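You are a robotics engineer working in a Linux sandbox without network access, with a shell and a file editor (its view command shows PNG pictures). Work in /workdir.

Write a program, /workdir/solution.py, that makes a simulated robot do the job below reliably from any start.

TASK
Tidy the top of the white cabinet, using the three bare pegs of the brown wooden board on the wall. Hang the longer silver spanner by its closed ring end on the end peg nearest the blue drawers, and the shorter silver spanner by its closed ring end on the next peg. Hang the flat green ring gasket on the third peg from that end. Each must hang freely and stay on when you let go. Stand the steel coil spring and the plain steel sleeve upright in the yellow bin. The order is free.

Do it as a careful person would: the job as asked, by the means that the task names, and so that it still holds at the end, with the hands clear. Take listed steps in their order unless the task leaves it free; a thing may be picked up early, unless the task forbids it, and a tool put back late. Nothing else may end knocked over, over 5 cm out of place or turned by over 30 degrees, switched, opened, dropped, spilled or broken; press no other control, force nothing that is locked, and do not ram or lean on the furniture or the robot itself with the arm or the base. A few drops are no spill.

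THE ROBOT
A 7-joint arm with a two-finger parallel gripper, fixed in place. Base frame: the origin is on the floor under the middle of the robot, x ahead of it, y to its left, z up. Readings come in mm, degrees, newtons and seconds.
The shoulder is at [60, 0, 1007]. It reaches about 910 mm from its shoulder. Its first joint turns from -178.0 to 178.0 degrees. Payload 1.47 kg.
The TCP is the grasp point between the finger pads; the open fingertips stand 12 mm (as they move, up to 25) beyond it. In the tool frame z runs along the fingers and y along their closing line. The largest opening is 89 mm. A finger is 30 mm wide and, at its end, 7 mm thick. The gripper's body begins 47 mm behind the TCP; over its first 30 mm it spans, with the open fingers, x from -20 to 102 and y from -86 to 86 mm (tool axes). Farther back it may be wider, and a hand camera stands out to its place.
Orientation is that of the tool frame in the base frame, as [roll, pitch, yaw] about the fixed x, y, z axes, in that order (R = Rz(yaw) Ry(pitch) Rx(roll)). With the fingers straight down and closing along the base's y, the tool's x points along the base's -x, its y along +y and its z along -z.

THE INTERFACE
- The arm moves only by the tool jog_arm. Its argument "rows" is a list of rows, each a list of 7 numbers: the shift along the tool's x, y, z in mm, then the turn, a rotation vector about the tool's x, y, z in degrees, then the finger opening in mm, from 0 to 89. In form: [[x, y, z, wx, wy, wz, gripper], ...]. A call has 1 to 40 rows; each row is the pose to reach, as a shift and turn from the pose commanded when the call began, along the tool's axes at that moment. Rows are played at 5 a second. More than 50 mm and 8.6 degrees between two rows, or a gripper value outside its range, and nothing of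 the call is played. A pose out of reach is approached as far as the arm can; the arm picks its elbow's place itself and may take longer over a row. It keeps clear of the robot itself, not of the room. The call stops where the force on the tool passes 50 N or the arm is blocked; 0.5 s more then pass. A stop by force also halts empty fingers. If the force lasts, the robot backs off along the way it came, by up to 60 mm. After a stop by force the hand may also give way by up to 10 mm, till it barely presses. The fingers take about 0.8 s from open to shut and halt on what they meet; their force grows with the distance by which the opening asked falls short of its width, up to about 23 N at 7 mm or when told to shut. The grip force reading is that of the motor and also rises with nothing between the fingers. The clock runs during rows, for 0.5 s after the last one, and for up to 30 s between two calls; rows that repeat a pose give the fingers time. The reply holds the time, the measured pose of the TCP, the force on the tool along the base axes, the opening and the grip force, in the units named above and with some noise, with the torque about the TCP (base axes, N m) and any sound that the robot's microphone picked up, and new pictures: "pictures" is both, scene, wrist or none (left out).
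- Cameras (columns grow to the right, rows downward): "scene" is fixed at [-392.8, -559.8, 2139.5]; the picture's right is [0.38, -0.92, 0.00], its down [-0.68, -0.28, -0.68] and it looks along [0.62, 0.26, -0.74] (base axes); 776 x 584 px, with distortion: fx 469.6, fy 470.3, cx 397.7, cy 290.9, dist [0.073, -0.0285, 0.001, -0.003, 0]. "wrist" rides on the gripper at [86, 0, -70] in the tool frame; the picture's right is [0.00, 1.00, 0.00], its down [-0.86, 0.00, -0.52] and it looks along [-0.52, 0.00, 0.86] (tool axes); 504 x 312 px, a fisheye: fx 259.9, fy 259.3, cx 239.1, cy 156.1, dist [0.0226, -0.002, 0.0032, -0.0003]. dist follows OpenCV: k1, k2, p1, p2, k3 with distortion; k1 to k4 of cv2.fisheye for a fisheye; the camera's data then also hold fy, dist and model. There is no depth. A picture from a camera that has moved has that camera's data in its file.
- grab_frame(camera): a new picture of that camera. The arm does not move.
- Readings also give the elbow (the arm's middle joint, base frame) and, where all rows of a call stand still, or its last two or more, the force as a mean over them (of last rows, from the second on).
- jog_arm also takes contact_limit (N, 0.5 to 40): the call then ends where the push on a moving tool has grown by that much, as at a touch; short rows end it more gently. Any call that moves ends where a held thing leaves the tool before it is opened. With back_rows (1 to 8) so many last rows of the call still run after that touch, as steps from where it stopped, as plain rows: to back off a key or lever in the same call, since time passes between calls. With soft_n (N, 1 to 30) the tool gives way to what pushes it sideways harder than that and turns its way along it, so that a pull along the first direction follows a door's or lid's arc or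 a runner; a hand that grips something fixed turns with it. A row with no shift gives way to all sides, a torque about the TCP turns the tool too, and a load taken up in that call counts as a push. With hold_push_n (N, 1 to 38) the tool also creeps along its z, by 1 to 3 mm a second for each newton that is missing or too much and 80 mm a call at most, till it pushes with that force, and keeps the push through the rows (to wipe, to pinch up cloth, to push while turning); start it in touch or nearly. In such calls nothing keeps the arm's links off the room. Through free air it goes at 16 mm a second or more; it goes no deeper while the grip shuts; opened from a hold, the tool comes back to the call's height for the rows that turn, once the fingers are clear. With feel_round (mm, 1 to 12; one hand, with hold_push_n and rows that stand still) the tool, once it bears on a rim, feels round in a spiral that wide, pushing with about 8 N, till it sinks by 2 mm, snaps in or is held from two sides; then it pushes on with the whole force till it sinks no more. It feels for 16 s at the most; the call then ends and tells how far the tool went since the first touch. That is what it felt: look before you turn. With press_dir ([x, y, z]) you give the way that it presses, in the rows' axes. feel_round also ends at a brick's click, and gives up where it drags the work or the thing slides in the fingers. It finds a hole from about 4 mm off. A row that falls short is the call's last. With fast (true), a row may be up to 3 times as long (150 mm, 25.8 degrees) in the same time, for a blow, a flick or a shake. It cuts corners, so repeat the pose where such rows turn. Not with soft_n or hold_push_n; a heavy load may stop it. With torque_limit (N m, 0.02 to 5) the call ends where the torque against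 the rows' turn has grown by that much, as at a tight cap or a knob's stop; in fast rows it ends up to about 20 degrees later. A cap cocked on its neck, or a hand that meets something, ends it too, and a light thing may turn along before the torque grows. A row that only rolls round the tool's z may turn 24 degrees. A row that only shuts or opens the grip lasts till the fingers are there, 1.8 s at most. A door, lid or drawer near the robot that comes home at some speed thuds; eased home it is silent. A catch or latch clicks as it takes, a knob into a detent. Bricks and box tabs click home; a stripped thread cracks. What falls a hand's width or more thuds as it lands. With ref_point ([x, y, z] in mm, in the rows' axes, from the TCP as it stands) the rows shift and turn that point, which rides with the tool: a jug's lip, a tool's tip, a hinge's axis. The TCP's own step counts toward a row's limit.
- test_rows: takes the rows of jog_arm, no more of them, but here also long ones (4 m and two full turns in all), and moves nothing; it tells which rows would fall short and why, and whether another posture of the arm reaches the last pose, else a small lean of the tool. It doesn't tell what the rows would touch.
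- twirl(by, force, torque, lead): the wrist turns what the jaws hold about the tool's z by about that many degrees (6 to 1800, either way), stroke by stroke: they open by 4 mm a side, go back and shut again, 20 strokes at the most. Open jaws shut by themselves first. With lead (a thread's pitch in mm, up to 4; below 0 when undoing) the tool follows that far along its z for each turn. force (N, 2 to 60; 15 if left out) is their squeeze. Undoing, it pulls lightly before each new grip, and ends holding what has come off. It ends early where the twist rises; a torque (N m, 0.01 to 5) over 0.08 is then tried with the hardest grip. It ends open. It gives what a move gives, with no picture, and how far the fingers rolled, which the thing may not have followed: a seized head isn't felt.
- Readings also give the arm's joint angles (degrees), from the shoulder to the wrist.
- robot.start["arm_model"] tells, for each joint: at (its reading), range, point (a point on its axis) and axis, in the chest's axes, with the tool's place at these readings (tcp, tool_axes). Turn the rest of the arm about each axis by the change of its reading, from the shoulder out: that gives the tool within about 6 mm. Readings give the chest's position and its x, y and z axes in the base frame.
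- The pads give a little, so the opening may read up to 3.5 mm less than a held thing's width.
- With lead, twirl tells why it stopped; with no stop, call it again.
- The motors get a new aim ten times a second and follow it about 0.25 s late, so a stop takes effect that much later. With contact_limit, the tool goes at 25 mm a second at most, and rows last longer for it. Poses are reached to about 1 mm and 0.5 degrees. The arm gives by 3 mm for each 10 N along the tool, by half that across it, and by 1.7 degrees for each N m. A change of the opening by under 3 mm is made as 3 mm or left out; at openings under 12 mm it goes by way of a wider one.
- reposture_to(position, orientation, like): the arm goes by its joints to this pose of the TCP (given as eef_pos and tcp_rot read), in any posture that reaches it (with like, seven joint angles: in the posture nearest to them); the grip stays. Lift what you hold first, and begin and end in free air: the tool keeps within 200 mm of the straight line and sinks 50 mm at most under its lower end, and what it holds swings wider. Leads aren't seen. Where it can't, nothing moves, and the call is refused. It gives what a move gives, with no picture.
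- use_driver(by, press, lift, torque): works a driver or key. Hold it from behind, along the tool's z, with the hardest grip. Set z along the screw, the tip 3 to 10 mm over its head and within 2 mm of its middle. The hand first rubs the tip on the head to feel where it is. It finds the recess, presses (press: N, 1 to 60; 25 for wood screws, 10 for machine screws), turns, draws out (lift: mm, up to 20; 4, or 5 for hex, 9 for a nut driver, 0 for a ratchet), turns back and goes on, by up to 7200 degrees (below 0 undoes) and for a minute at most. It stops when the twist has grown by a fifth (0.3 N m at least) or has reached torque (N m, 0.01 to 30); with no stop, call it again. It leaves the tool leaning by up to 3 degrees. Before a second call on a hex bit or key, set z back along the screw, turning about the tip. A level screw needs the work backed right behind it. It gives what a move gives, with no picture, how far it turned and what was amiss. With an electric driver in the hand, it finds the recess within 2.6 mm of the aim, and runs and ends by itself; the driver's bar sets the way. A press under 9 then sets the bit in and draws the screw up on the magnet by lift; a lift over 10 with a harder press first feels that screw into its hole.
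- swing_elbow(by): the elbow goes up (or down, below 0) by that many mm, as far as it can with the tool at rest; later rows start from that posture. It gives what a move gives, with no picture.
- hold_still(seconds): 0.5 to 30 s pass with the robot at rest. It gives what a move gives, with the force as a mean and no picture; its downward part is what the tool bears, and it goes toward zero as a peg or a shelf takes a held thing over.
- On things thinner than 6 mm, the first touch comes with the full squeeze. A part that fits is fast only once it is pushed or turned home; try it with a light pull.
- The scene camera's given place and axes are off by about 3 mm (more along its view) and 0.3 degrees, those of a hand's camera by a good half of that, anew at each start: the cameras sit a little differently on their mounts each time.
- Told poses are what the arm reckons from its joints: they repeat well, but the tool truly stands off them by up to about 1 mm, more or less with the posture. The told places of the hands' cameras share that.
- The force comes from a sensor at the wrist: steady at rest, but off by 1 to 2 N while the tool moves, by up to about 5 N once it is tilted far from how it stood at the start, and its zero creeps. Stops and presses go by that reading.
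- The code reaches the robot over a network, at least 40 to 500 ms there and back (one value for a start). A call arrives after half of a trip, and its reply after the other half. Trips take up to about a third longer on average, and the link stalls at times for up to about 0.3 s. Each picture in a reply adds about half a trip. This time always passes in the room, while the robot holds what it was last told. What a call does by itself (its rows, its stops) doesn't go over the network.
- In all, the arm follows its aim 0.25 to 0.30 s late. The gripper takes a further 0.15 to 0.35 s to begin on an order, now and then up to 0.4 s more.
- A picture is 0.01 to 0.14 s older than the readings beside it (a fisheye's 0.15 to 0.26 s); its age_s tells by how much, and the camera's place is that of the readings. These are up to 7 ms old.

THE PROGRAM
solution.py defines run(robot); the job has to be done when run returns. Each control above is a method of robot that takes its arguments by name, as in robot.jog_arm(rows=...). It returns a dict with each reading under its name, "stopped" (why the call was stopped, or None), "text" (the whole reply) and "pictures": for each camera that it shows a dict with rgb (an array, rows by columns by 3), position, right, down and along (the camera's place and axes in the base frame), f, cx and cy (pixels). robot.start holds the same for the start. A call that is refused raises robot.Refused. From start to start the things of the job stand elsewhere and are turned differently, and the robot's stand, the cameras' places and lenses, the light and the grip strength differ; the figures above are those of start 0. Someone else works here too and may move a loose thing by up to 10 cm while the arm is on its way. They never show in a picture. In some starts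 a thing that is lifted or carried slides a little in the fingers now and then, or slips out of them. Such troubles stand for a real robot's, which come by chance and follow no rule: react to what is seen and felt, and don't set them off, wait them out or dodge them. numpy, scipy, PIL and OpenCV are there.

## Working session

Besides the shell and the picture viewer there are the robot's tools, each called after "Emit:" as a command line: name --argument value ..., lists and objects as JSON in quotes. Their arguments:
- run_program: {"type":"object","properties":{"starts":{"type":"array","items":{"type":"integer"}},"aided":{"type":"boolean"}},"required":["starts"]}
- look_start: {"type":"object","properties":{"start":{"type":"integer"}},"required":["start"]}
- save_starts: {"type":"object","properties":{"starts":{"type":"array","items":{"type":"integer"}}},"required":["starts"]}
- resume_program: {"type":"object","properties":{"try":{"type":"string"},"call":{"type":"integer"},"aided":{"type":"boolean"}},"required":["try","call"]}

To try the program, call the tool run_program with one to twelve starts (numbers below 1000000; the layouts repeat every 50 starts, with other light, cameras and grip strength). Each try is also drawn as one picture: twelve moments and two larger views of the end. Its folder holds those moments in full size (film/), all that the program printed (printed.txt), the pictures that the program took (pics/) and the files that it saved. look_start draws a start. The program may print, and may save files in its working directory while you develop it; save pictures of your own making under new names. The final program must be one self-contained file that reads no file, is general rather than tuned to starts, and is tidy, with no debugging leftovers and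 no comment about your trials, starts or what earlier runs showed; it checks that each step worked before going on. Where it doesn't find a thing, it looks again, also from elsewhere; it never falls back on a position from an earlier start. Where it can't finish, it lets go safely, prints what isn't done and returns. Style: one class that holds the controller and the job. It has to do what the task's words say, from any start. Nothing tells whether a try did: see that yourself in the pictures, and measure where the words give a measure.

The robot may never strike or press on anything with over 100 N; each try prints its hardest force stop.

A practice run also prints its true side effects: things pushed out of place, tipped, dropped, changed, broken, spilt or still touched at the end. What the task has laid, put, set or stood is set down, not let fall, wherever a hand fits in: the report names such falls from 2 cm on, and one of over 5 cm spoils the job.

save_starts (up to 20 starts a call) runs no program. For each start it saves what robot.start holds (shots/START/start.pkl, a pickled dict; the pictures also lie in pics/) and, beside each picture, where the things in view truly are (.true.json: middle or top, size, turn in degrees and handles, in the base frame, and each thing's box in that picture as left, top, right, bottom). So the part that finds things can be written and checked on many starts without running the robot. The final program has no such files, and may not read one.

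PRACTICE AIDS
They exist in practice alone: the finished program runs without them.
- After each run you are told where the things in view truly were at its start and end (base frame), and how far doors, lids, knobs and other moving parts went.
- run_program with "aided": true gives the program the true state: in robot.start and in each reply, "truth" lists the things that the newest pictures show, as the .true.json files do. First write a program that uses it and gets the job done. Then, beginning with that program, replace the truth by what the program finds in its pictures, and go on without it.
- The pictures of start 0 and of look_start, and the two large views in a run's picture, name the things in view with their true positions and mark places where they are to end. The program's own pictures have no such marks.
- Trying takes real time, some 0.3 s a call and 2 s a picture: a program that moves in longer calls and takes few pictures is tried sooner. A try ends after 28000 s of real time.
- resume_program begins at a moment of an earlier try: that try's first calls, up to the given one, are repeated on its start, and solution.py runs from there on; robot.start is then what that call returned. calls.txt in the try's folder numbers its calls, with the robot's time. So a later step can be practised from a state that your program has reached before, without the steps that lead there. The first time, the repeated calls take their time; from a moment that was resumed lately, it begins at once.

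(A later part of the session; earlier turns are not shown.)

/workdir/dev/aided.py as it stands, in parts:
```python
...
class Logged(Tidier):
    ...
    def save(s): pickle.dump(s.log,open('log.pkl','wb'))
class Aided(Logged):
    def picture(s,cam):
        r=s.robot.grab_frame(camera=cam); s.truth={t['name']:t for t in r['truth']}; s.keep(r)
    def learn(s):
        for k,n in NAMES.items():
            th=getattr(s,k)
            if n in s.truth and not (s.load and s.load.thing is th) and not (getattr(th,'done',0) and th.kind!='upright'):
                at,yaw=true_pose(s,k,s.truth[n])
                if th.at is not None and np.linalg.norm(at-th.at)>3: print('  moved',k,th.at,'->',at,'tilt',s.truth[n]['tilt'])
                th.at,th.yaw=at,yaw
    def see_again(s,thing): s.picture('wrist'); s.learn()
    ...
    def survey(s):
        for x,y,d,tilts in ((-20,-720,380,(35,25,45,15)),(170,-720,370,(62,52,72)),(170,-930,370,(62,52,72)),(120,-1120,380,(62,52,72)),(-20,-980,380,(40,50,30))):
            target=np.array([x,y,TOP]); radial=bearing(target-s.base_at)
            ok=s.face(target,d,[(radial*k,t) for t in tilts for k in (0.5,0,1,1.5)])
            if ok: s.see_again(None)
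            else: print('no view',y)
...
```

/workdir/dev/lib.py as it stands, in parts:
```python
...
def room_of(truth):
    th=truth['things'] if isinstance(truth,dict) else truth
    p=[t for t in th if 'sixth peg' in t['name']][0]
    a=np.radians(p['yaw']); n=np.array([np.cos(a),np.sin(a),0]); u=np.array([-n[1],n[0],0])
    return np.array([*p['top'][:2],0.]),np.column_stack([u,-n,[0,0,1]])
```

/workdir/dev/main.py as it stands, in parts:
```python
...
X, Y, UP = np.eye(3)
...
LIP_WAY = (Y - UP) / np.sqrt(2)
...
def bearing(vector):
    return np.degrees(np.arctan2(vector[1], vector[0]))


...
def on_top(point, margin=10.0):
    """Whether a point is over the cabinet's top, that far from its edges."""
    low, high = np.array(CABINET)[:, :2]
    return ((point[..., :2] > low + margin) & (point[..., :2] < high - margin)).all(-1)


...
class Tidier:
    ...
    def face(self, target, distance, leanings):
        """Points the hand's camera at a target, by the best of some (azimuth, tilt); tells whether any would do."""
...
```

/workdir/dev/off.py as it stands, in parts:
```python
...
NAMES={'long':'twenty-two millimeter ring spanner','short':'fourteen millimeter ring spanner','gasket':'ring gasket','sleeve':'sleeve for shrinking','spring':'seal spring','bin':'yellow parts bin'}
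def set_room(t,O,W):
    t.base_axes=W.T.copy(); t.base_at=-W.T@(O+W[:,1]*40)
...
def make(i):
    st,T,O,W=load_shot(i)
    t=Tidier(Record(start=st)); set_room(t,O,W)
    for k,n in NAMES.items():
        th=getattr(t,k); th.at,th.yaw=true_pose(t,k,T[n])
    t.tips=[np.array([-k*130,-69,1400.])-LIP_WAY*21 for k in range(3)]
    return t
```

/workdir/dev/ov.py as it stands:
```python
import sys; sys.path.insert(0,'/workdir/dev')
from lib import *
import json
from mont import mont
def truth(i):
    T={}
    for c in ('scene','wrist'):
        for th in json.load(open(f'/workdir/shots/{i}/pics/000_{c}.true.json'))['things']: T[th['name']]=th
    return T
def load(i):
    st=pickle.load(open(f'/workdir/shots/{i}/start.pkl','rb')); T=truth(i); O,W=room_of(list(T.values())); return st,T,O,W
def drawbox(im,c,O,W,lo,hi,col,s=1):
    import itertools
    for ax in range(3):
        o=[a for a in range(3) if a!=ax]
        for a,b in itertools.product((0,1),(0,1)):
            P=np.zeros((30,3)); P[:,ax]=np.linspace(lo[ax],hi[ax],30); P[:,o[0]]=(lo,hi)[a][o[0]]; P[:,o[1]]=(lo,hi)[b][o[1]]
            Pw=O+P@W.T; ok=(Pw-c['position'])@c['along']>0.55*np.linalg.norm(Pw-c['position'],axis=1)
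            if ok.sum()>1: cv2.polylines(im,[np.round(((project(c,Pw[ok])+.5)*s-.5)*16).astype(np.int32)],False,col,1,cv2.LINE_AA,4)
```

```bash
cd /workdir && python - <<'EOF'
import sys; sys.path.insert(0,'dev')
from off import *
for i in range(30):
    st,T,O,W=load_shot(i); t=make(i); s=f'{i:2d}'
    for n,th in T.items():
        if n in NAMES.values(): continue
        c=t.base_at+t.base_axes@np.array(th.get('centre',th.get('top')))
        if on_top(c,-20) and 850<c[2]<1100: s+=f" | {n[:18]} {c} {np.array(th.get('size'))} yaw {th['yaw']+bearing(t.base_axes[:,0]):.0f}"
    ys=[(x.at[1]) for x in t.things+[t.bin]]
    print(s,'minY',np.array(ys))
EOF
```

```text
 0 minY [ -686.  -767.  -911.  -780. -1000.  -947.]
 1 minY [ -638.  -781.  -883.  -721.  -986. -1190.]
 2 minY [-622. -754. -883. -857. -843. -987.]
 3 minY [ -633.  -759.  -881.  -915. -1025. -1070.]
 4 minY [-654. -774. -908. -762. -719. -989.]
 5 minY [ -654.  -754.  -884.  -738.  -864. -1185.]
 6 minY [ -630.  -729.  -851.  -756.  -939. -1109.]
 7 minY [ -662.  -787.  -901.  -792.  -860. -1184.]
 8 minY [-662. -727. -893. -749. -886. -967.]
 9 minY [-623. -749. -872. -615. -802. -986.]
10 minY [ -622.  -722.  -909.  -716.  -821. -1006.]
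11 minY [-641. -716. -861. -702. -789. -953.]
12 minY [ -603.  -721.  -908.  -750.  -836. -1127.]
13 minY [ -696.  -754.  -905.  -624.  -860. -1095.]
14 minY [ -618.  -678.  -867.  -653. -1036.  -813.]
15 minY [ -630.  -861.  -850.  -712.  -811. -1058.]
16 minY [ -669.  -746.  -848.  -611.  -881. -1015.]
17 minY [ -656.  -730.  -884.  -835.  -951. -1172.]
18 minY [ -654.  -812.  -898.  -927.  -717. -1168.]
19 minY [-606. -683. -909. -831. -773. -992.]
20 minY [ -797.  -721.  -884.  -710.  -875. -1148.]
21 minY [ -654.  -788.  -884.  -965.  -931. -1153.]
22 minY [ -630.  -731.  -876.  -961. -1009. -1169.]
23 minY [-622. -755. -868. -848. -988. -996.]
24 minY [ -658.  -737.  -873.  -846.  -985. -1167.]
25 minY [ -655.  -754.  -886.  -746.  -819. -1016.]
26 minY [ -654.  -732.  -862.  -757.  -671. -1044.]
27 minY [ -628.  -728.  -869.  -876.  -840. -1108.]
28 minY [-623. -724. -850. -694. -790. -983.]
29 minY [ -631.  -769.  -890.  -805.  -682. -1169.]
```

```bash
cd /workdir && sed -i "s/            if 'like' in kw and s.off_posture.*$/            pass/" dev/aided.py && cat > dev/collect.py <<'EOF'
from aided import *
class Collect(Aided):
    def work(s):
        s.truth={t['name']:t for t in s.reading['truth']}
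        set_room(s,*room_of(s.reading['truth'])); s.learn()
        s.tips=[np.array([-k*130,-69,1400.])-LIP_WAY*21 for k in range(3)]
        for az in (105,70):
            if s.face(np.array([-130,-40,1370.]),300,[(az,t) for t in (82,75,100)]): s.picture('wrist')
        s.survey(); s.picture('scene'); s.learn()
        for th in (s.spring,s.sleeve):
            if th.at is None: print('unseen',th.name); continue
            target=th.at+UP*30; radial=bearing(target-s.base_at)
            if s.face(target,230,[(radial*k,t) for t in (45,55,65,35,75) for k in (1,0.5,0,1.5)]): s.see_again(th)
            else: print('no near view',th.name)
def run(robot):
    s=Collect(robot); t0=time.time()
    try: s.work()
    finally: s.save()
EOF
cat > solution.py <<'EOF'
import sys; sys.path.insert(0,'/workdir/dev')
from collect import run
EOF
```

```text
(no output)
```

Emit:
run_program --starts '[51,52,55,56,57,59,60,61,62,63,64,65]' --aided true

```text
start 51: the program ran to its end; ended at 28 s after 22 calls; force stops 0; side effects: none; picture: runs/014_start51/film.png
truly, at the start (base frame, mm): twenty-two millimeter ring spanner middle [519.0, -498.0, 903.0], turned 126.0 degrees; seal ring board sixth peg top [827.0, 13.0, 1404.0], turned -135.0 degrees; fourteen millimeter ring spanner middle [296.0, -485.0, 903.0], turned -36.0 degrees; seal ring board fifth peg top [735.0, 105.0, 1404.0], turned -135.0 degrees; ring gasket middle [135.0, -487.0, 901.0], turned 42.0 degrees; seal ring board fourth peg top [643.0, 197.0, 1404.0], turned -135.0 degrees; seal spring middle [68.0, -566.0, 925.0], turned 88.0 degrees; yellow parts bin middle [21.0, -812.0, 935.0], turned 109.0 degrees; sleeve for shrinking middle [556.0, -679.0, 935.0], turned -157.0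 degrees; o-ring middle [552.0, 290.0, 1379.0], turned 135.0 degrees; o-ring middle [563.0, 301.0, 1379.0], turned 135.0 degrees
truly, at the end (base frame, mm): twenty-two millimeter ring spanner middle [519.0, -498.0, 903.0], turned 126.0 degrees; seal ring board sixth peg top [827.0, 13.0, 1404.0], turned -135.0 degrees; fourteen millimeter ring spanner middle [296.0, -485.0, 903.0], turned -36.0 degrees; seal ring board fifth peg top [735.0, 105.0, 1404.0], turned -135.0 degrees; ring gasket middle [135.0, -487.0, 901.0], turned 42.0 degrees; seal ring board fourth peg top [643.0, 197.0, 1404.0], turned -135.0 degrees; seal spring middle [68.0, -566.0, 925.0], turned 88.0 degrees; yellow parts bin middle [21.0, -812.0, 935.0], turned 109.0 degrees; sleeve for shrinking middle [556.0, -679.0, 935.0], turned -157.0 degrees; o-ring drawer bank number thirty-two drawer middle [506.0, -601.0, 1251.0], slid to 0.0 (shut 0.0, open 158.0); o-ring drawer bank number thirty-three drawer middle [396.0, -711.0, 1251.0], slid to 0.0 (shut 0.0, open 158.0); o-ring drawer bank number thirty-one drawer middle [616.0, -492.0, 1251.0], slid to 0.0 (shut 0.0, open 158.0); o-ring drawer bank number twenty-six drawer middle [506.0, -601.0, 1346.0], slid to 0.0 (shut 0.0, open 158.0); o-ring drawer bank number twenty-seven drawer middle [396.0, -711.0, 1346.0], slid to 0.0 (shut 0.0, open 158.0); o-ring drawer bank number twenty-five drawer middle [616.0, -492.0, 1346.0], slid to 0.0 (shut 0.0, open 158.0); o-ring drawer bank number thirty-four drawer middle [287.0, -821.0, 1251.0], slid to 0.0 (shut 0.0, open 158.0)
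truly, parts that move: o-ring drawer bank number nineteen drawer slides from 0 (shut) to 158 (open) mm: 0 at the start, 0 to 0 on the way, 0 at the end; o-ring drawer bank number twenty-five drawer slides from 0 (shut) to 158 (open) mm: 0 at the start, 0 to 0 on the way, 0 at the end; o-ring drawer bank number thirteen drawer slides from 0 (shut) to 158 (open) mm: 0 at the start, 0 to 0 on the way, 0 at the end; o-ring drawer bank number thirty-two drawer slides from 0 (shut) to 158 (open) mm: 0 at the start, 0 to 0 on the way, 0 at the end; o-ring drawer bank number thirty-three drawer slides from 0 (shut) to 158 (open) mm: 0 at the start, 0 to 0 on the way, 0 at the end; o-ring drawer bank number twenty-six drawer slides from 0 (shut) to 158 (open) mm: 0 at the start, 0 to 0 on the way, 0 at the end; o-ring drawer bank number thirty-one drawer slides from 0 (shut) to 158 (open) mm: 0 at the start, 0 to 0 on the way, 0 at the end; o-ring drawer bank number twenty-seven drawer slides from 0 (shut) to 158 (open) mm: 0 at the start, 0 to 0 on the way, 0 at the end

start 52: the program ran to its end; ended at 31 s after 27 calls; force stops 0; side effects: none; picture: runs/014_start52/film.png
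truly, at the start (base frame, mm): twenty-two millimeter ring spanner middle [424.0, -299.0, 903.0], turned -56.0 degrees; seal ring board sixth peg top [827.0, 155.0, 1404.0], turned -135.0 degrees; fourteen millimeter ring spanner middle [322.0, -350.0, 903.0], turned -45.0 degrees; seal ring board fifth peg top [735.0, 247.0, 1404.0], turned -135.0 degrees; ring gasket middle [151.0, -361.0, 901.0], turned 6.0 degrees; seal ring board fourth peg top [643.0, 339.0, 1404.0], turned -135.0 degrees; seal spring middle [465.0, -619.0, 925.0], turned 63.0 degrees; yellow parts bin middle [236.0, -594.0, 935.0], turned 48.0 degrees; sleeve for shrinking middle [332.0, -506.0, 935.0], turned 96.0 degrees; o-ring middle [552.0, 432.0, 1379.0], turned 135.0 degrees; o-ring middle [563.0, 443.0, 1379.0], turned 135.0 degrees
truly, at the end (base frame, mm): twenty-two millimeter ring spanner middle [424.0, -299.0, 903.0], turned -56.0 degrees; seal ring board sixth peg top [827.0, 155.0, 1404.0], turned -135.0 degrees; fourteen millimeter ring spanner middle [322.0, -350.0, 903.0], turned -45.0 degrees; seal ring board fifth peg top [735.0, 247.0, 1404.0], turned -135.0 degrees; ring gasket middle [151.0, -361.0, 901.0], turned 6.0 degrees; seal ring board fourth peg top [643.0, 339.0, 1404.0], turned -135.0 degrees; seal spring middle [465.0, -619.0, 925.0], turned 63.0 degrees; yellow parts bin middle [236.0, -594.0, 935.0], turned 48.0 degrees; sleeve for shrinking middle [332.0, -506.0, 935.0], turned 96.0 degrees; o-ring drawer bank number thirty-three drawer middle [396.0, -570.0, 1251.0], slid to 0.0 (shut 0.0, open 158.0); seal parts cabinet carbon rings drawer middle [190.0, -473.0, 794.0], slid to 0.0 (shut 0.0, open 396.0); o-ring drawer bank number thirty-two drawer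 middle [506.0, -460.0, 1251.0], slid to 0.0 (shut 0.0, open 158.0); o-ring drawer bank number thirty-four drawer middle [287.0, -679.0, 1251.0], slid to 0.0 (shut 0.0, open 158.0); o-ring drawer bank number twenty-seven drawer middle [396.0, -570.0, 1346.0], slid to 0.0 (shut 0.0, open 158.0); o-ring drawer bank number twenty-six drawer middle [506.0, -460.0, 1346.0], slid to 0.0 (shut 0.0, open 158.0); stubby screwdriver middle [-40.0, -596.0, 916.0], turned -135.0 degrees
truly, parts that move: o-ring drawer bank number nineteen drawer slides from 0 (shut) to 158 (open) mm: 0 at the start, 0 to 0 on the way, 0 at the end; o-ring drawer bank number thirteen drawer slides from 0 (shut) to 158 (open) mm: 0 at the start, 0 to 0 on the way, 0 at the end; o-ring drawer bank number twenty-five drawer slides from 0 (shut) to 158 (open) mm: 0 at the start, 0 to 0 on the way, 0 at the end; o-ring drawer bank number seven drawer slides from 0 (shut) to 158 (open) mm: 0 at the start, 0 to 0 on the way, 0 at the end; o-ring drawer bank number thirty-one drawer slides from 0 (shut) to 158 (open) mm: 0 at the start, 0 to 0 on the way, 0 at the end; o-ring drawer bank number twenty drawer slides from 0 (shut) to 158 (open) mm: 0 at the start, 0 to 0 on the way, 0 at the end; o-ring drawer bank number fourteen drawer slides from 0 (shut) to 158 (open) mm: 0 at the start, 0 to 0 on the way, 0 at the end; o-ring drawer bank number thirty-two drawer slides from 0 (shut) to 158 (open) mm: 0 at the start, 0 to 0 on the way, 0 at the end

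start 55: the program ran to its end; ended at 30 s after 23 calls; force stops 0; side effects: none; picture: runs/014_start55/film.png
truly, at the start (base frame, mm): twenty-two millimeter ring spanner middle [463.0, -20.0, 903.0], turned 0.0 degrees; seal ring board sixth peg top [475.0, 594.0, 1404.0], turned -90.0 degrees; fourteen millimeter ring spanner middle [422.0, -120.0, 903.0], turned 0.0 degrees; seal ring board fifth peg top [345.0, 594.0, 1404.0], turned -90.0 degrees; ring gasket middle [454.0, -250.0, 901.0], turned -105.0 degrees; seal ring board fourth peg top [215.0, 594.0, 1404.0], turned -90.0 degrees; seal spring middle [695.0, -230.0, 925.0], turned -59.0 degrees; yellow parts bin middle [498.0, -552.0, 935.0], turned 109.0 degrees; sleeve for shrinking middle [697.0, -104.0, 935.0], turned -162.0 degrees; o-ring drawer bank number thirty-one drawer middle [683.0, 88.0, 1251.0], slid to 0.0 (shut 0.0, open 158.0); o-ring drawer bank number twenty-five drawer middle [683.0, 88.0, 1346.0], slid to 0.0 (shut 0.0, open 158.0); o-ring drawer bank number thirty-two drawer middle [683.0, -67.0, 1251.0], slid to 0.0 (shut 0.0, open 158.0); o-ring drawer bank number twenty-six drawer middle [683.0, -67.0, 1346.0], slid to 0.0 (shut 0.0, open 158.0); o-ring drawer bank number nineteen drawer middle [683.0, 88.0, 1441.0], slid to 0.0 (shut 0.0, open 158.0); o-ring drawer bank number twenty drawer middle [683.0, -67.0, 1441.0], slid to 0.0 (shut 0.0, open 158.0); o-ring drawer bank number thirty-three drawer middle [683.0, -222.0, 1251.0], slid to 0.0 (shut 0.0, open 158.0)
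truly, at the end (base frame, mm): twenty-two millimeter ring spanner middle [463.0, -20.0, 903.0], turned 0.0 degrees; seal ring board sixth peg top [475.0, 594.0, 1404.0], turned -90.0 degrees; fourteen millimeter ring spanner middle [422.0, -120.0, 903.0], turned 0.0 degrees; seal ring board fifth peg top [345.0, 594.0, 1404.0], turned -90.0 degrees; ring gasket middle [454.0, -250.0, 901.0], turned -105.0 degrees; seal ring board fourth peg top [215.0, 594.0, 1404.0], turned -90.0 degrees; seal spring middle [695.0, -230.0, 925.0], turned -59.0 degrees; yellow parts bin middle [498.0, -552.0, 935.0], turned 109.0 degrees; sleeve for shrinking middle [697.0, -104.0, 935.0], turned -162.0 degrees; o-ring drawer bank number thirty-two drawer middle [683.0, -67.0, 1251.0], slid to 0.0 (shut 0.0, open 158.0); o-ring drawer bank number thirty-three drawer middle [683.0, -222.0, 1251.0], slid to 0.0 (shut 0.0, open 158.0); o-ring drawer bank number thirty-one drawer middle [683.0, 88.0, 1251.0], slid to 0.0 (shut 0.0, open 158.0); o-ring drawer bank number twenty-six drawer middle [683.0, -67.0, 1346.0], slid to 0.0 (shut 0.0, open 158.0); seal parts cabinet carbon rings drawer middle [469.0, -300.0, 794.0], slid to 0.0 (shut 0.0, open 396.0); o-ring drawer bank number twenty-seven drawer middle [683.0, -222.0, 1346.0], slid to 0.0 (shut 0.0, open 158.0); o-ring drawer bank number thirty-four drawer middle [683.0, -377.0, 1251.0], slid to 0.0 (shut 0.0, open 158.0)
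truly, parts that move: o-ring drawer bank number thirty-one drawer slides from 0 (shut) to 158 (open) mm: 0 at the start, 0 to 0 on the way, 0 at the end; o-ring drawer bank number twenty-five drawer slides from 0 (shut) to 158 (open) mm: 0 at the start, 0 to 0 on the way, 0 at the end; o-ring drawer bank number thirty-two drawer slides from 0 (shut) to 158 (open) mm: 0 at the start, 0 to 0 on the way, 0 at the end; o-ring drawer bank number twenty-six drawer slides from 0 (shut) to 158 (open) mm: 0 at the start, 0 to 0 on the way, 0 at the end; o-ring drawer bank number nineteen drawer slides from 0 (shut) to 158 (open) mm: 0 at the start, 0 to 0 on the way, 0 at the end; o-ring drawer bank number twenty drawer slides from 0 (shut) to 158 (open) mm: 0 at the start, 0 to 0 on the way, 0 at the end; o-ring drawer bank number thirty-three drawer slides from 0 (shut) to 158 (open) mm: 0 at the start, 0 to 0 on the way, 0 at the end; o-ring drawer bank number twenty-seven drawer slides from 0 (shut) to 158 (open) mm: 0 at the start, 0 to 0 on the way, 0 at the end

start 56: the program ran to its end; ended at 30 s after 20 calls; force stops 0; side effects: none; picture: runs/014_start56/film.png
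truly, at the start (base frame, mm): twenty-two millimeter ring spanner middle [586.0, -48.0, 903.0], turned -179.0 degrees; seal ring board sixth peg top [525.0, 544.0, 1404.0], turned -90.0 degrees; fourteen millimeter ring spanner middle [502.0, -145.0, 903.0], turned 0.0 degrees; seal ring board fifth peg top [395.0, 544.0, 1404.0], turned -90.0 degrees; ring gasket middle [474.0, -267.0, 901.0], turned 33.0 degrees; seal ring board fourth peg top [265.0, 544.0, 1404.0], turned -90.0 degrees; seal spring middle [815.0, -355.0, 925.0], turned -53.0 degrees; yellow parts bin middle [592.0, -521.0, 935.0], turned -9.0 degrees; sleeve for shrinking middle [799.0, -172.0, 935.0], turned -53.0 degrees; o-ring drawer bank number thirty-one drawer middle [733.0, 38.0, 1251.0], slid to 0.0 (shut 0.0, open 158.0); o-ring drawer bank number twenty-five drawer middle [733.0, 38.0, 1346.0], slid to 0.0 (shut 0.0, open 158.0); o-ring drawer bank number thirty-two drawer middle [733.0, -117.0, 1251.0], slid to 0.0 (shut 0.0, open 158.0); o-ring drawer bank number twenty-six drawer middle [733.0, -117.0, 1346.0], slid to 0.0 (shut 0.0, open 158.0)
truly, at the end (base frame, mm): twenty-two millimeter ring spanner middle [586.0, -48.0, 903.0], turned -179.0 degrees; seal ring board sixth peg top [525.0, 544.0, 1404.0], turned -90.0 degrees; fourteen millimeter ring spanner middle [502.0, -145.0, 903.0], turned 0.0 degrees; seal ring board fifth peg top [395.0, 544.0, 1404.0], turned -90.0 degrees; ring gasket middle [474.0, -267.0, 901.0], turned 33.0 degrees; seal ring board fourth peg top [265.0, 544.0, 1404.0], turned -90.0 degrees; seal spring middle [815.0, -355.0, 925.0], turned -53.0 degrees; yellow parts bin middle [592.0, -521.0, 935.0], turned -9.0 degrees; sleeve for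 shrinking middle [799.0, -172.0, 935.0], turned -53.0 degrees; o-ring drawer bank number thirty-two drawer middle [733.0, -117.0, 1251.0], slid to 0.0 (shut 0.0, open 158.0); o-ring drawer bank number thirty-three drawer middle [733.0, -272.0, 1251.0], slid to 0.0 (shut 0.0, open 158.0); o-ring drawer bank number thirty-one drawer middle [733.0, 38.0, 1251.0], slid to 0.0 (shut 0.0, open 158.0); o-ring drawer bank number twenty-six drawer middle [733.0, -117.0, 1346.0], slid to 0.0 (shut 0.0, open 158.0); o-ring drawer bank number twenty-seven drawer middle [733.0, -272.0, 1346.0], slid to 0.0 (shut 0.0, open 158.0); o-ring drawer bank number thirty-four drawer middle [733.0, -427.0, 1251.0], slid to 0.0 (shut 0.0, open 158.0); seal parts cabinet carbon rings drawer middle [519.0, -350.0, 794.0], slid to 0.0 (shut 0.0, open 396.0)
truly, parts that move: o-ring drawer bank number thirty-one drawer slides from 0 (shut) to 158 (open) mm: 0 at the start, 0 to 0 on the way, 0 at the end; o-ring drawer bank number twenty-five drawer slides from 0 (shut) to 158 (open) mm: 0 at the start, 0 to 0 on the way, 0 at the end; o-ring drawer bank number thirty-two drawer slides from 0 (shut) to 158 (open) mm: 0 at the start, 0 to 0 on the way, 0 at the end; o-ring drawer bank number twenty-six drawer slides from 0 (shut) to 158 (open) mm: 0 at the start, 0 to 0 on the way, 0 at the end; o-ring drawer bank number nineteen drawer slides from 0 (shut) to 158 (open) mm: 0 at the start, 0 to 0 on the way, 0 at the end; o-ring drawer bank number thirty-three drawer slides from 0 (shut) to 158 (open) mm: 0 at the start, 0 to 0 on the way, 0 at the end; o-ring drawer bank number twenty-seven drawer slides from 0 (shut) to 158 (open) mm: 0 at the start, 0 to 0 on the way, 0 at the end; o-ring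 drawer bank number twenty drawer slides from 0 (shut) to 158 (open) mm: 0 at the start, 0 to 0 on the way, 0 at the end

start 57: the program ran to its end; ended at 32 s after 25 calls; force stops 0; side effects: none; picture: runs/014_start57/film.png
truly, at the start (base frame, mm): twenty-two millimeter ring spanner middle [421.0, -363.0, 903.0], turned -36.0 degrees; seal ring board sixth peg top [827.0, 84.0, 1404.0], turned -135.0 degrees; fourteen millimeter ring spanner middle [263.0, -406.0, 903.0], turned 134.0 degrees; seal ring board fifth peg top [735.0, 176.0, 1404.0], turned -135.0 degrees; ring gasket middle [155.0, -462.0, 901.0], turned -98.0 degrees; seal ring board fourth peg top [643.0, 268.0, 1404.0], turned -135.0 degrees; seal spring middle [450.0, -698.0, 925.0], turned 151.0 degrees; yellow parts bin middle [58.0, -768.0, 935.0], turned -170.0 degrees; sleeve for shrinking middle [377.0, -530.0, 935.0], turned 84.0 degrees
truly, at the end (base frame, mm): twenty-two millimeter ring spanner middle [421.0, -363.0, 903.0], turned -36.0 degrees; seal ring board sixth peg top [827.0, 84.0, 1404.0], turned -135.0 degrees; fourteen millimeter ring spanner middle [263.0, -406.0, 903.0], turned 134.0 degrees; seal ring board fifth peg top [735.0, 176.0, 1404.0], turned -135.0 degrees; ring gasket middle [155.0, -462.0, 901.0], turned -98.0 degrees; seal ring board fourth peg top [643.0, 268.0, 1404.0], turned -135.0 degrees; seal spring middle [450.0, -698.0, 925.0], turned 151.0 degrees; yellow parts bin middle [58.0, -768.0, 935.0], turned -170.0 degrees; sleeve for shrinking middle [377.0, -530.0, 935.0], turned 84.0 degrees; o-ring drawer bank number thirty-three drawer middle [396.0, -640.0, 1251.0], slid to 0.0 (shut 0.0, open 158.0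); o-ring drawer bank number thirty-two drawer middle [506.0, -531.0, 1251.0], slid to 0.0 (shut 0.0, open 158.0); seal parts cabinet carbon rings drawer middle [190.0, -544.0, 794.0], slid to 0.0 (shut 0.0, open 396.0); o-ring drawer bank number thirty-four drawer middle [287.0, -750.0, 1251.0], slid to 0.0 (shut 0.0, open 158.0); o-ring drawer bank number twenty-seven drawer middle [396.0, -640.0, 1346.0], slid to 0.0 (shut 0.0, open 158.0); o-ring drawer bank number twenty-six drawer middle [506.0, -531.0, 1346.0], slid to 0.0 (shut 0.0, open 158.0); o-ring drawer bank number thirty-one drawer middle [616.0, -421.0, 1251.0], slid to 0.0 (shut 0.0, open 158.0)
truly, parts that move: o-ring drawer bank number nineteen drawer slides from 0 (shut) to 158 (open) mm: 0 at the start, 0 to 0 on the way, 0 at the end; o-ring drawer bank number thirty-one drawer slides from 0 (shut) to 158 (open) mm: 0 at the start, 0 to 0 on the way, 0 at the end; o-ring drawer bank number twenty-five drawer slides from 0 (shut) to 158 (open) mm: 0 at the start, 0 to 0 on the way, 0 at the end; o-ring drawer bank number thirty-two drawer slides from 0 (shut) to 158 (open) mm: 0 at the start, 0 to 0 on the way, 0 at the end; o-ring drawer bank number thirty-three drawer slides from 0 (shut) to 158 (open) mm: 0 at the start, 0 to 0 on the way, 0 at the end; o-ring drawer bank number twenty-six drawer slides from 0 (shut) to 158 (open) mm: 0 at the start, 0 to 0 on the way, 0 at the end; o-ring drawer bank number twenty-seven drawer slides from 0 (shut) to 158 (open) mm: 0 at the start, 0 to 0 on the way, 0 at the end; o-ring drawer bank number twenty drawer slides from 0 (shut) to 158 (open) mm: 0 at the start, 0 to 0 on the way, 0 at the end

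start 59: the program ran to its end; ended at 35 s after 24 calls; force stops 0; side effects: none; picture: runs/014_start59/film.png
truly, at the start (base frame, mm): twenty-two millimeter ring spanner middle [427.0, -341.0, 903.0], turned -45.0 degrees; seal ring board sixth peg top [827.0, 84.0, 1404.0], turned -135.0 degrees; fourteen millimeter ring spanner middle [307.0, -376.0, 903.0], turned 124.0 degrees; seal ring board fifth peg top [735.0, 176.0, 1404.0], turned -135.0 degrees; ring gasket middle [192.0, -457.0, 901.0], turned -78.0 degrees; seal ring board fourth peg top [643.0, 268.0, 1404.0], turned -135.0 degrees; seal spring middle [417.0, -584.0, 925.0], turned -61.0 degrees; yellow parts bin middle [329.0, -762.0, 935.0], turned 144.0 degrees; sleeve for shrinking middle [633.0, -535.0, 935.0], turned 138.0 degrees; o-ring middle [552.0, 361.0, 1379.0], turned 135.0 degrees; o-ring middle [563.0, 372.0, 1379.0], turned 135.0 degrees
truly, at the end (base frame, mm): twenty-two millimeter ring spanner middle [427.0, -341.0, 903.0], turned -45.0 degrees; seal ring board sixth peg top [827.0, 84.0, 1404.0], turned -135.0 degrees; fourteen millimeter ring spanner middle [307.0, -376.0, 903.0], turned 124.0 degrees; seal ring board fifth peg top [735.0, 176.0, 1404.0], turned -135.0 degrees; ring gasket middle [192.0, -457.0, 901.0], turned -78.0 degrees; seal ring board fourth peg top [643.0, 268.0, 1404.0], turned -135.0 degrees; seal spring middle [417.0, -584.0, 925.0], turned -61.0 degrees; yellow parts bin middle [329.0, -762.0, 935.0], turned 144.0 degrees; sleeve for shrinking middle [633.0, -535.0, 935.0], turned 138.0 degrees; o-ring drawer bank number thirty-one drawer middle [616.0, -421.0, 1251.0], slid to 0.0 (shut 0.0, open 158.0);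 o-ring drawer bank number thirty-two drawer middle [506.0, -531.0, 1251.0], slid to 0.0 (shut 0.0, open 158.0); o-ring drawer bank number thirty-three drawer middle [396.0, -640.0, 1251.0], slid to 0.0 (shut 0.0, open 158.0); o-ring drawer bank number twenty-five drawer middle [616.0, -421.0, 1346.0], slid to 0.0 (shut 0.0, open 158.0); o-ring drawer bank number twenty-six drawer middle [506.0, -531.0, 1346.0], slid to 0.0 (shut 0.0, open 158.0); o-ring drawer bank number twenty-seven drawer middle [396.0, -640.0, 1346.0], slid to 0.0 (shut 0.0, open 158.0); o-ring drawer bank number nineteen drawer middle [616.0, -421.0, 1441.0], slid to 0.0 (shut 0.0, open 158.0)
truly, parts that move: o-ring drawer bank number nineteen drawer slides from 0 (shut) to 158 (open) mm: 0 at the start, 0 to 0 on the way, 0 at the end; o-ring drawer bank number thirty-one drawer slides from 0 (shut) to 158 (open) mm: 0 at the start, 0 to 0 on the way, 0 at the end; o-ring drawer bank number twenty-five drawer slides from 0 (shut) to 158 (open) mm: 0 at the start, 0 to 0 on the way, 0 at the end; o-ring drawer bank number thirty-two drawer slides from 0 (shut) to 158 (open) mm: 0 at the start, 0 to 0 on the way, 0 at the end; o-ring drawer bank number thirty-three drawer slides from 0 (shut) to 158 (open) mm: 0 at the start, 0 to 0 on the way, 0 at the end; o-ring drawer bank number twenty-six drawer slides from 0 (shut) to 158 (open) mm: 0 at the start, 0 to 0 on the way, 0 at the end; o-ring drawer bank number twenty-seven drawer slides from 0 (shut) to 158 (open) mm: 0 at the start, 0 to 0 on the way, 0 at the end; o-ring drawer bank number twenty drawer slides from 0 (shut) to 158 (open) mm: 0 at the start, 0 to 0 on the way, 0 at the end

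start 60: the program ran to its end; ended at 25 s after 19 calls; force stops 0; side effects: none; picture: runs/014_start60/film.png
truly, at the start (base frame, mm): twenty-two millimeter ring spanner middle [593.0, -88.0, 903.0], turned 0.0 degrees; seal ring board sixth peg top [575.0, 494.0, 1404.0], turned -90.0 degrees; fourteen millimeter ring spanner middle [552.0, -188.0, 903.0], turned 0.0 degrees; seal ring board fifth peg top [445.0, 494.0, 1404.0], turned -90.0 degrees; ring gasket middle [493.0, -375.0, 901.0], turned 90.0 degrees; seal ring board fourth peg top [315.0, 494.0, 1404.0], turned -90.0 degrees; seal spring middle [754.0, -287.0, 925.0], turned 109.0 degrees; yellow parts bin middle [719.0, -475.0, 935.0], turned -136.0 degrees; sleeve for shrinking middle [792.0, -182.0, 935.0], turned -96.0 degrees
truly, at the end (base frame, mm): twenty-two millimeter ring spanner middle [593.0, -88.0, 903.0], turned 0.0 degrees; seal ring board sixth peg top [575.0, 494.0, 1404.0], turned -90.0 degrees; fourteen millimeter ring spanner middle [552.0, -188.0, 903.0], turned 0.0 degrees; seal ring board fifth peg top [445.0, 494.0, 1404.0], turned -90.0 degrees; ring gasket middle [493.0, -375.0, 901.0], turned 90.0 degrees; seal ring board fourth peg top [315.0, 494.0, 1404.0], turned -90.0 degrees; seal spring middle [754.0, -287.0, 925.0], turned 109.0 degrees; yellow parts bin middle [719.0, -475.0, 935.0], turned -136.0 degrees; sleeve for shrinking middle [792.0, -182.0, 935.0], turned -96.0 degrees; o-ring drawer bank number thirty-two drawer middle [783.0, -167.0, 1251.0], slid to 0.0 (shut 0.0, open 158.0); o-ring drawer bank number thirty-three drawer middle [783.0, -322.0, 1251.0], slid to 0.0 (shut 0.0, open 158.0); o-ring drawer bank number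 thirty-one drawer middle [783.0, -12.0, 1251.0], slid to 0.0 (shut 0.0, open 158.0); o-ring drawer bank number twenty-six drawer middle [783.0, -167.0, 1346.0], slid to 0.0 (shut 0.0, open 158.0); seal parts cabinet carbon rings drawer middle [569.0, -400.0, 794.0], slid to 0.0 (shut 0.0, open 396.0); o-ring drawer bank number twenty-seven drawer middle [783.0, -322.0, 1346.0], slid to 0.0 (shut 0.0, open 158.0); o-ring drawer bank number twenty-five drawer middle [783.0, -12.0, 1346.0], slid to 0.0 (shut 0.0, open 158.0)
truly, parts that move: o-ring drawer bank number nineteen drawer slides from 0 (shut) to 158 (open) mm: 0 at the start, 0 to 0 on the way, 0 at the end; o-ring drawer bank number thirty-two drawer slides from 0 (shut) to 158 (open) mm: 0 at the start, 0 to 0 on the way, 0 at the end; o-ring drawer bank number thirty-three drawer slides from 0 (shut) to 158 (open) mm: 0 at the start, 0 to 0 on the way, 0 at the end; o-ring drawer bank number twenty-six drawer slides from 0 (shut) to 158 (open) mm: 0 at the start, 0 to 0 on the way, 0 at the end; o-ring drawer bank number thirty-one drawer slides from 0 (shut) to 158 (open) mm: 0 at the start, 0 to 0 on the way, 0 at the end; o-ring drawer bank number twenty-seven drawer slides from 0 (shut) to 158 (open) mm: 0 at the start, 0 to 0 on the way, 0 at the end; o-ring drawer bank number twenty-five drawer slides from 0 (shut) to 158 (open) mm: 0 at the start, 0 to 0 on the way, 0 at the end; o-ring drawer bank number twenty drawer slides from 0 (shut) to 158 (open) mm: 0 at the start, 0 to 0 on the way, 0 at the end

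start 61: the program ran to its end; ended at 39 s after 24 calls; force stops 0; side effects: none; picture: runs/014_start61/film.png
truly, at the start (base frame, mm): twenty-two millimeter ring spanner middle [415.0, -354.0, 903.0], turned -45.0 degrees; seal ring board sixth peg top [827.0, 84.0, 1404.0], turned -135.0 degrees; fourteen millimeter ring spanner middle [282.0, -445.0, 903.0], turned -133.0 degrees; seal ring board fifth peg top [735.0, 176.0, 1404.0], turned -135.0 degrees; ring gasket middle [179.0, -429.0, 901.0], turned -135.0 degrees; seal ring board fourth peg top [643.0, 268.0, 1404.0], turned -135.0 degrees; seal spring middle [491.0, -639.0, 925.0], turned -104.0 degrees; yellow parts bin middle [356.0, -741.0, 935.0], turned 117.0 degrees; sleeve for shrinking middle [529.0, -554.0, 935.0], turned 76.0 degrees; o-ring middle [552.0, 361.0, 1379.0], turned 135.0 degrees
truly, at the end (base frame, mm): twenty-two millimeter ring spanner middle [415.0, -354.0, 903.0], turned -45.0 degrees; seal ring board sixth peg top [827.0, 84.0, 1404.0], turned -135.0 degrees; fourteen millimeter ring spanner middle [282.0, -445.0, 903.0], turned -133.0 degrees; seal ring board fifth peg top [735.0, 176.0, 1404.0], turned -135.0 degrees; ring gasket middle [179.0, -429.0, 901.0], turned -135.0 degrees; seal ring board fourth peg top [643.0, 268.0, 1404.0], turned -135.0 degrees; seal spring middle [491.0, -639.0, 925.0], turned -104.0 degrees; yellow parts bin middle [356.0, -741.0, 935.0], turned 117.0 degrees; sleeve for shrinking middle [529.0, -554.0, 935.0], turned 76.0 degrees; o-ring drawer bank number thirty-two drawer middle [506.0, -531.0, 1251.0], slid to 0.0 (shut 0.0, open 158.0); o-ring drawer bank number thirty-one drawer middle [616.0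, -421.0, 1251.0], slid to 0.0 (shut 0.0, open 158.0); o-ring drawer bank number thirty-three drawer middle [396.0, -640.0, 1251.0], slid to 0.0 (shut 0.0, open 158.0); o-ring drawer bank number twenty-six drawer middle [506.0, -531.0, 1346.0], slid to 0.0 (shut 0.0, open 158.0); o-ring drawer bank number twenty-five drawer middle [616.0, -421.0, 1346.0], slid to 0.0 (shut 0.0, open 158.0); o-ring drawer bank number twenty-seven drawer middle [396.0, -640.0, 1346.0], slid to 0.0 (shut 0.0, open 158.0); seal parts cabinet carbon rings drawer middle [190.0, -544.0, 794.0], slid to 0.0 (shut 0.0, open 396.0)
truly, parts that move: o-ring drawer bank number nineteen drawer slides from 0 (shut) to 158 (open) mm: 0 at the start, 0 to 0 on the way, 0 at the end; o-ring drawer bank number thirty-one drawer slides from 0 (shut) to 158 (open) mm: 0 at the start, 0 to 0 on the way, 0 at the end; o-ring drawer bank number twenty-five drawer slides from 0 (shut) to 158 (open) mm: 0 at the start, 0 to 0 on the way, 0 at the end; o-ring drawer bank number thirty-two drawer slides from 0 (shut) to 158 (open) mm: 0 at the start, 0 to 0 on the way, 0 at the end; o-ring drawer bank number twenty-six drawer slides from 0 (shut) to 158 (open) mm: 0 at the start, 0 to 0 on the way, 0 at the end; o-ring drawer bank number thirty-three drawer slides from 0 (shut) to 158 (open) mm: 0 at the start, 0 to 0 on the way, 0 at the end; o-ring drawer bank number twenty-seven drawer slides from 0 (shut) to 158 (open) mm: 0 at the start, 0 to 0 on the way, 0 at the end; o-ring drawer bank number twenty drawer slides from 0 (shut) to 158 (open) mm: 0 at the start, 0 to 0 on the way, 0 at the end

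start 62: the program ran to its end; ended at 27 s after 21 calls; force stops 0; side effects: none; picture: runs/014_start62/film.png
truly, at the start (base frame, mm): twenty-two millimeter ring spanner middle [469.0, -444.0, 903.0], turned -51.0 degrees; seal ring board sixth peg top [827.0, 13.0, 1404.0], turned -135.0 degrees; fourteen millimeter ring spanner middle [277.0, -443.0, 903.0], turned -66.0 degrees; seal ring board fifth peg top [735.0, 105.0, 1404.0], turned -135.0 degrees; ring gasket middle [180.0, -567.0, 901.0], turned -54.0 degrees; seal ring board fourth peg top [643.0, 197.0, 1404.0], turned -135.0 degrees; seal spring middle [401.0, -687.0, 925.0], turned 159.0 degrees; yellow parts bin middle [99.0, -791.0, 935.0], turned -55.0 degrees; sleeve for shrinking middle [491.0, -655.0, 935.0], turned -57.0 degrees
truly, at the end (base frame, mm): twenty-two millimeter ring spanner middle [469.0, -444.0, 903.0], turned -51.0 degrees; seal ring board sixth peg top [827.0, 13.0, 1404.0], turned -135.0 degrees; fourteen millimeter ring spanner middle [277.0, -443.0, 903.0], turned -66.0 degrees; seal ring board fifth peg top [735.0, 105.0, 1404.0], turned -135.0 degrees; ring gasket middle [180.0, -567.0, 901.0], turned -54.0 degrees; seal ring board fourth peg top [643.0, 197.0, 1404.0], turned -135.0 degrees; seal spring middle [401.0, -687.0, 925.0], turned 159.0 degrees; yellow parts bin middle [99.0, -791.0, 935.0], turned -55.0 degrees; sleeve for shrinking middle [491.0, -655.0, 935.0], turned -57.0 degrees; o-ring drawer bank number thirty-two drawer middle [506.0, -601.0, 1251.0], slid to 0.0 (shut 0.0, open 158.0); o-ring drawer bank number thirty-three drawer middle [396.0, -711.0, 1251.0], slid to 0.0 (shut 0.0, open 158.0); o-ring drawer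 bank number thirty-one drawer middle [616.0, -492.0, 1251.0], slid to 0.0 (shut 0.0, open 158.0); o-ring drawer bank number twenty-six drawer middle [506.0, -601.0, 1346.0], slid to 0.0 (shut 0.0, open 158.0); o-ring drawer bank number twenty-seven drawer middle [396.0, -711.0, 1346.0], slid to 0.0 (shut 0.0, open 158.0); seal parts cabinet carbon rings drawer middle [190.0, -614.0, 794.0], slid to 0.0 (shut 0.0, open 396.0); o-ring drawer bank number thirty-four drawer middle [287.0, -821.0, 1251.0], slid to 0.0 (shut 0.0, open 158.0)
truly, parts that move: o-ring drawer bank number nineteen drawer slides from 0 (shut) to 158 (open) mm: 0 at the start, 0 to 0 on the way, 0 at the end; o-ring drawer bank number twenty-five drawer slides from 0 (shut) to 158 (open) mm: 0 at the start, 0 to 0 on the way, 0 at the end; o-ring drawer bank number thirteen drawer slides from 0 (shut) to 158 (open) mm: 0 at the start, 0 to 0 on the way, 0 at the end; o-ring drawer bank number thirty-two drawer slides from 0 (shut) to 158 (open) mm: 0 at the start, 0 to 0 on the way, 0 at the end; o-ring drawer bank number thirty-three drawer slides from 0 (shut) to 158 (open) mm: 0 at the start, 0 to 0 on the way, 0 at the end; o-ring drawer bank number twenty-six drawer slides from 0 (shut) to 158 (open) mm: 0 at the start, 0 to 0 on the way, 0 at the end; o-ring drawer bank number thirty-one drawer slides from 0 (shut) to 158 (open) mm: 0 at the start, 0 to 0 on the way, 0 at the end; o-ring drawer bank number twenty-seven drawer slides from 0 (shut) to 158 (open) mm: 0 at the start, 0 to 0 on the way, 0 at the end

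start 63: the program ran to its end; ended at 23 s after 20 calls; force stops 0; side effects: none; picture: runs/014_start63/film.png
truly, at the start (base frame, mm): twenty-two millimeter ring spanner middle [523.0, -99.0, 903.0], turned 6.0 degrees; seal ring board sixth peg top [525.0, 544.0, 1404.0], turned -90.0 degrees; fourteen millimeter ring spanner middle [484.0, -176.0, 903.0], turned -4.0 degrees; seal ring board fifth peg top [395.0, 544.0, 1404.0], turned -90.0 degrees; ring gasket middle [459.0, -321.0, 901.0], turned 100.0 degrees; seal ring board fourth peg top [265.0, 544.0, 1404.0], turned -90.0 degrees; seal spring middle [760.0, -276.0, 925.0], turned 51.0 degrees; yellow parts bin middle [639.0, -507.0, 935.0], turned -3.0 degrees; sleeve for shrinking middle [741.0, -40.0, 935.0], turned 174.0 degrees; o-ring drawer bank number thirty-one drawer middle [733.0, 38.0, 1251.0], slid to 0.0 (shut 0.0, open 158.0); o-ring drawer bank number twenty-five drawer middle [733.0, 38.0, 1346.0], slid to 0.0 (shut 0.0, open 158.0); o-ring drawer bank number thirty-two drawer middle [733.0, -117.0, 1251.0], slid to 0.0 (shut 0.0, open 158.0); o-ring drawer bank number twenty-six drawer middle [733.0, -117.0, 1346.0], slid to 0.0 (shut 0.0, open 158.0); o-ring drawer bank number nineteen drawer middle [733.0, 38.0, 1441.0], slid to 0.0 (shut 0.0, open 158.0); o-ring drawer bank number twenty drawer middle [733.0, -117.0, 1441.0], slid to 0.0 (shut 0.0, open 158.0); o-ring drawer bank number thirteen drawer middle [733.0, 38.0, 1536.0], slid to 0.0 (shut 0.0, open 158.0)
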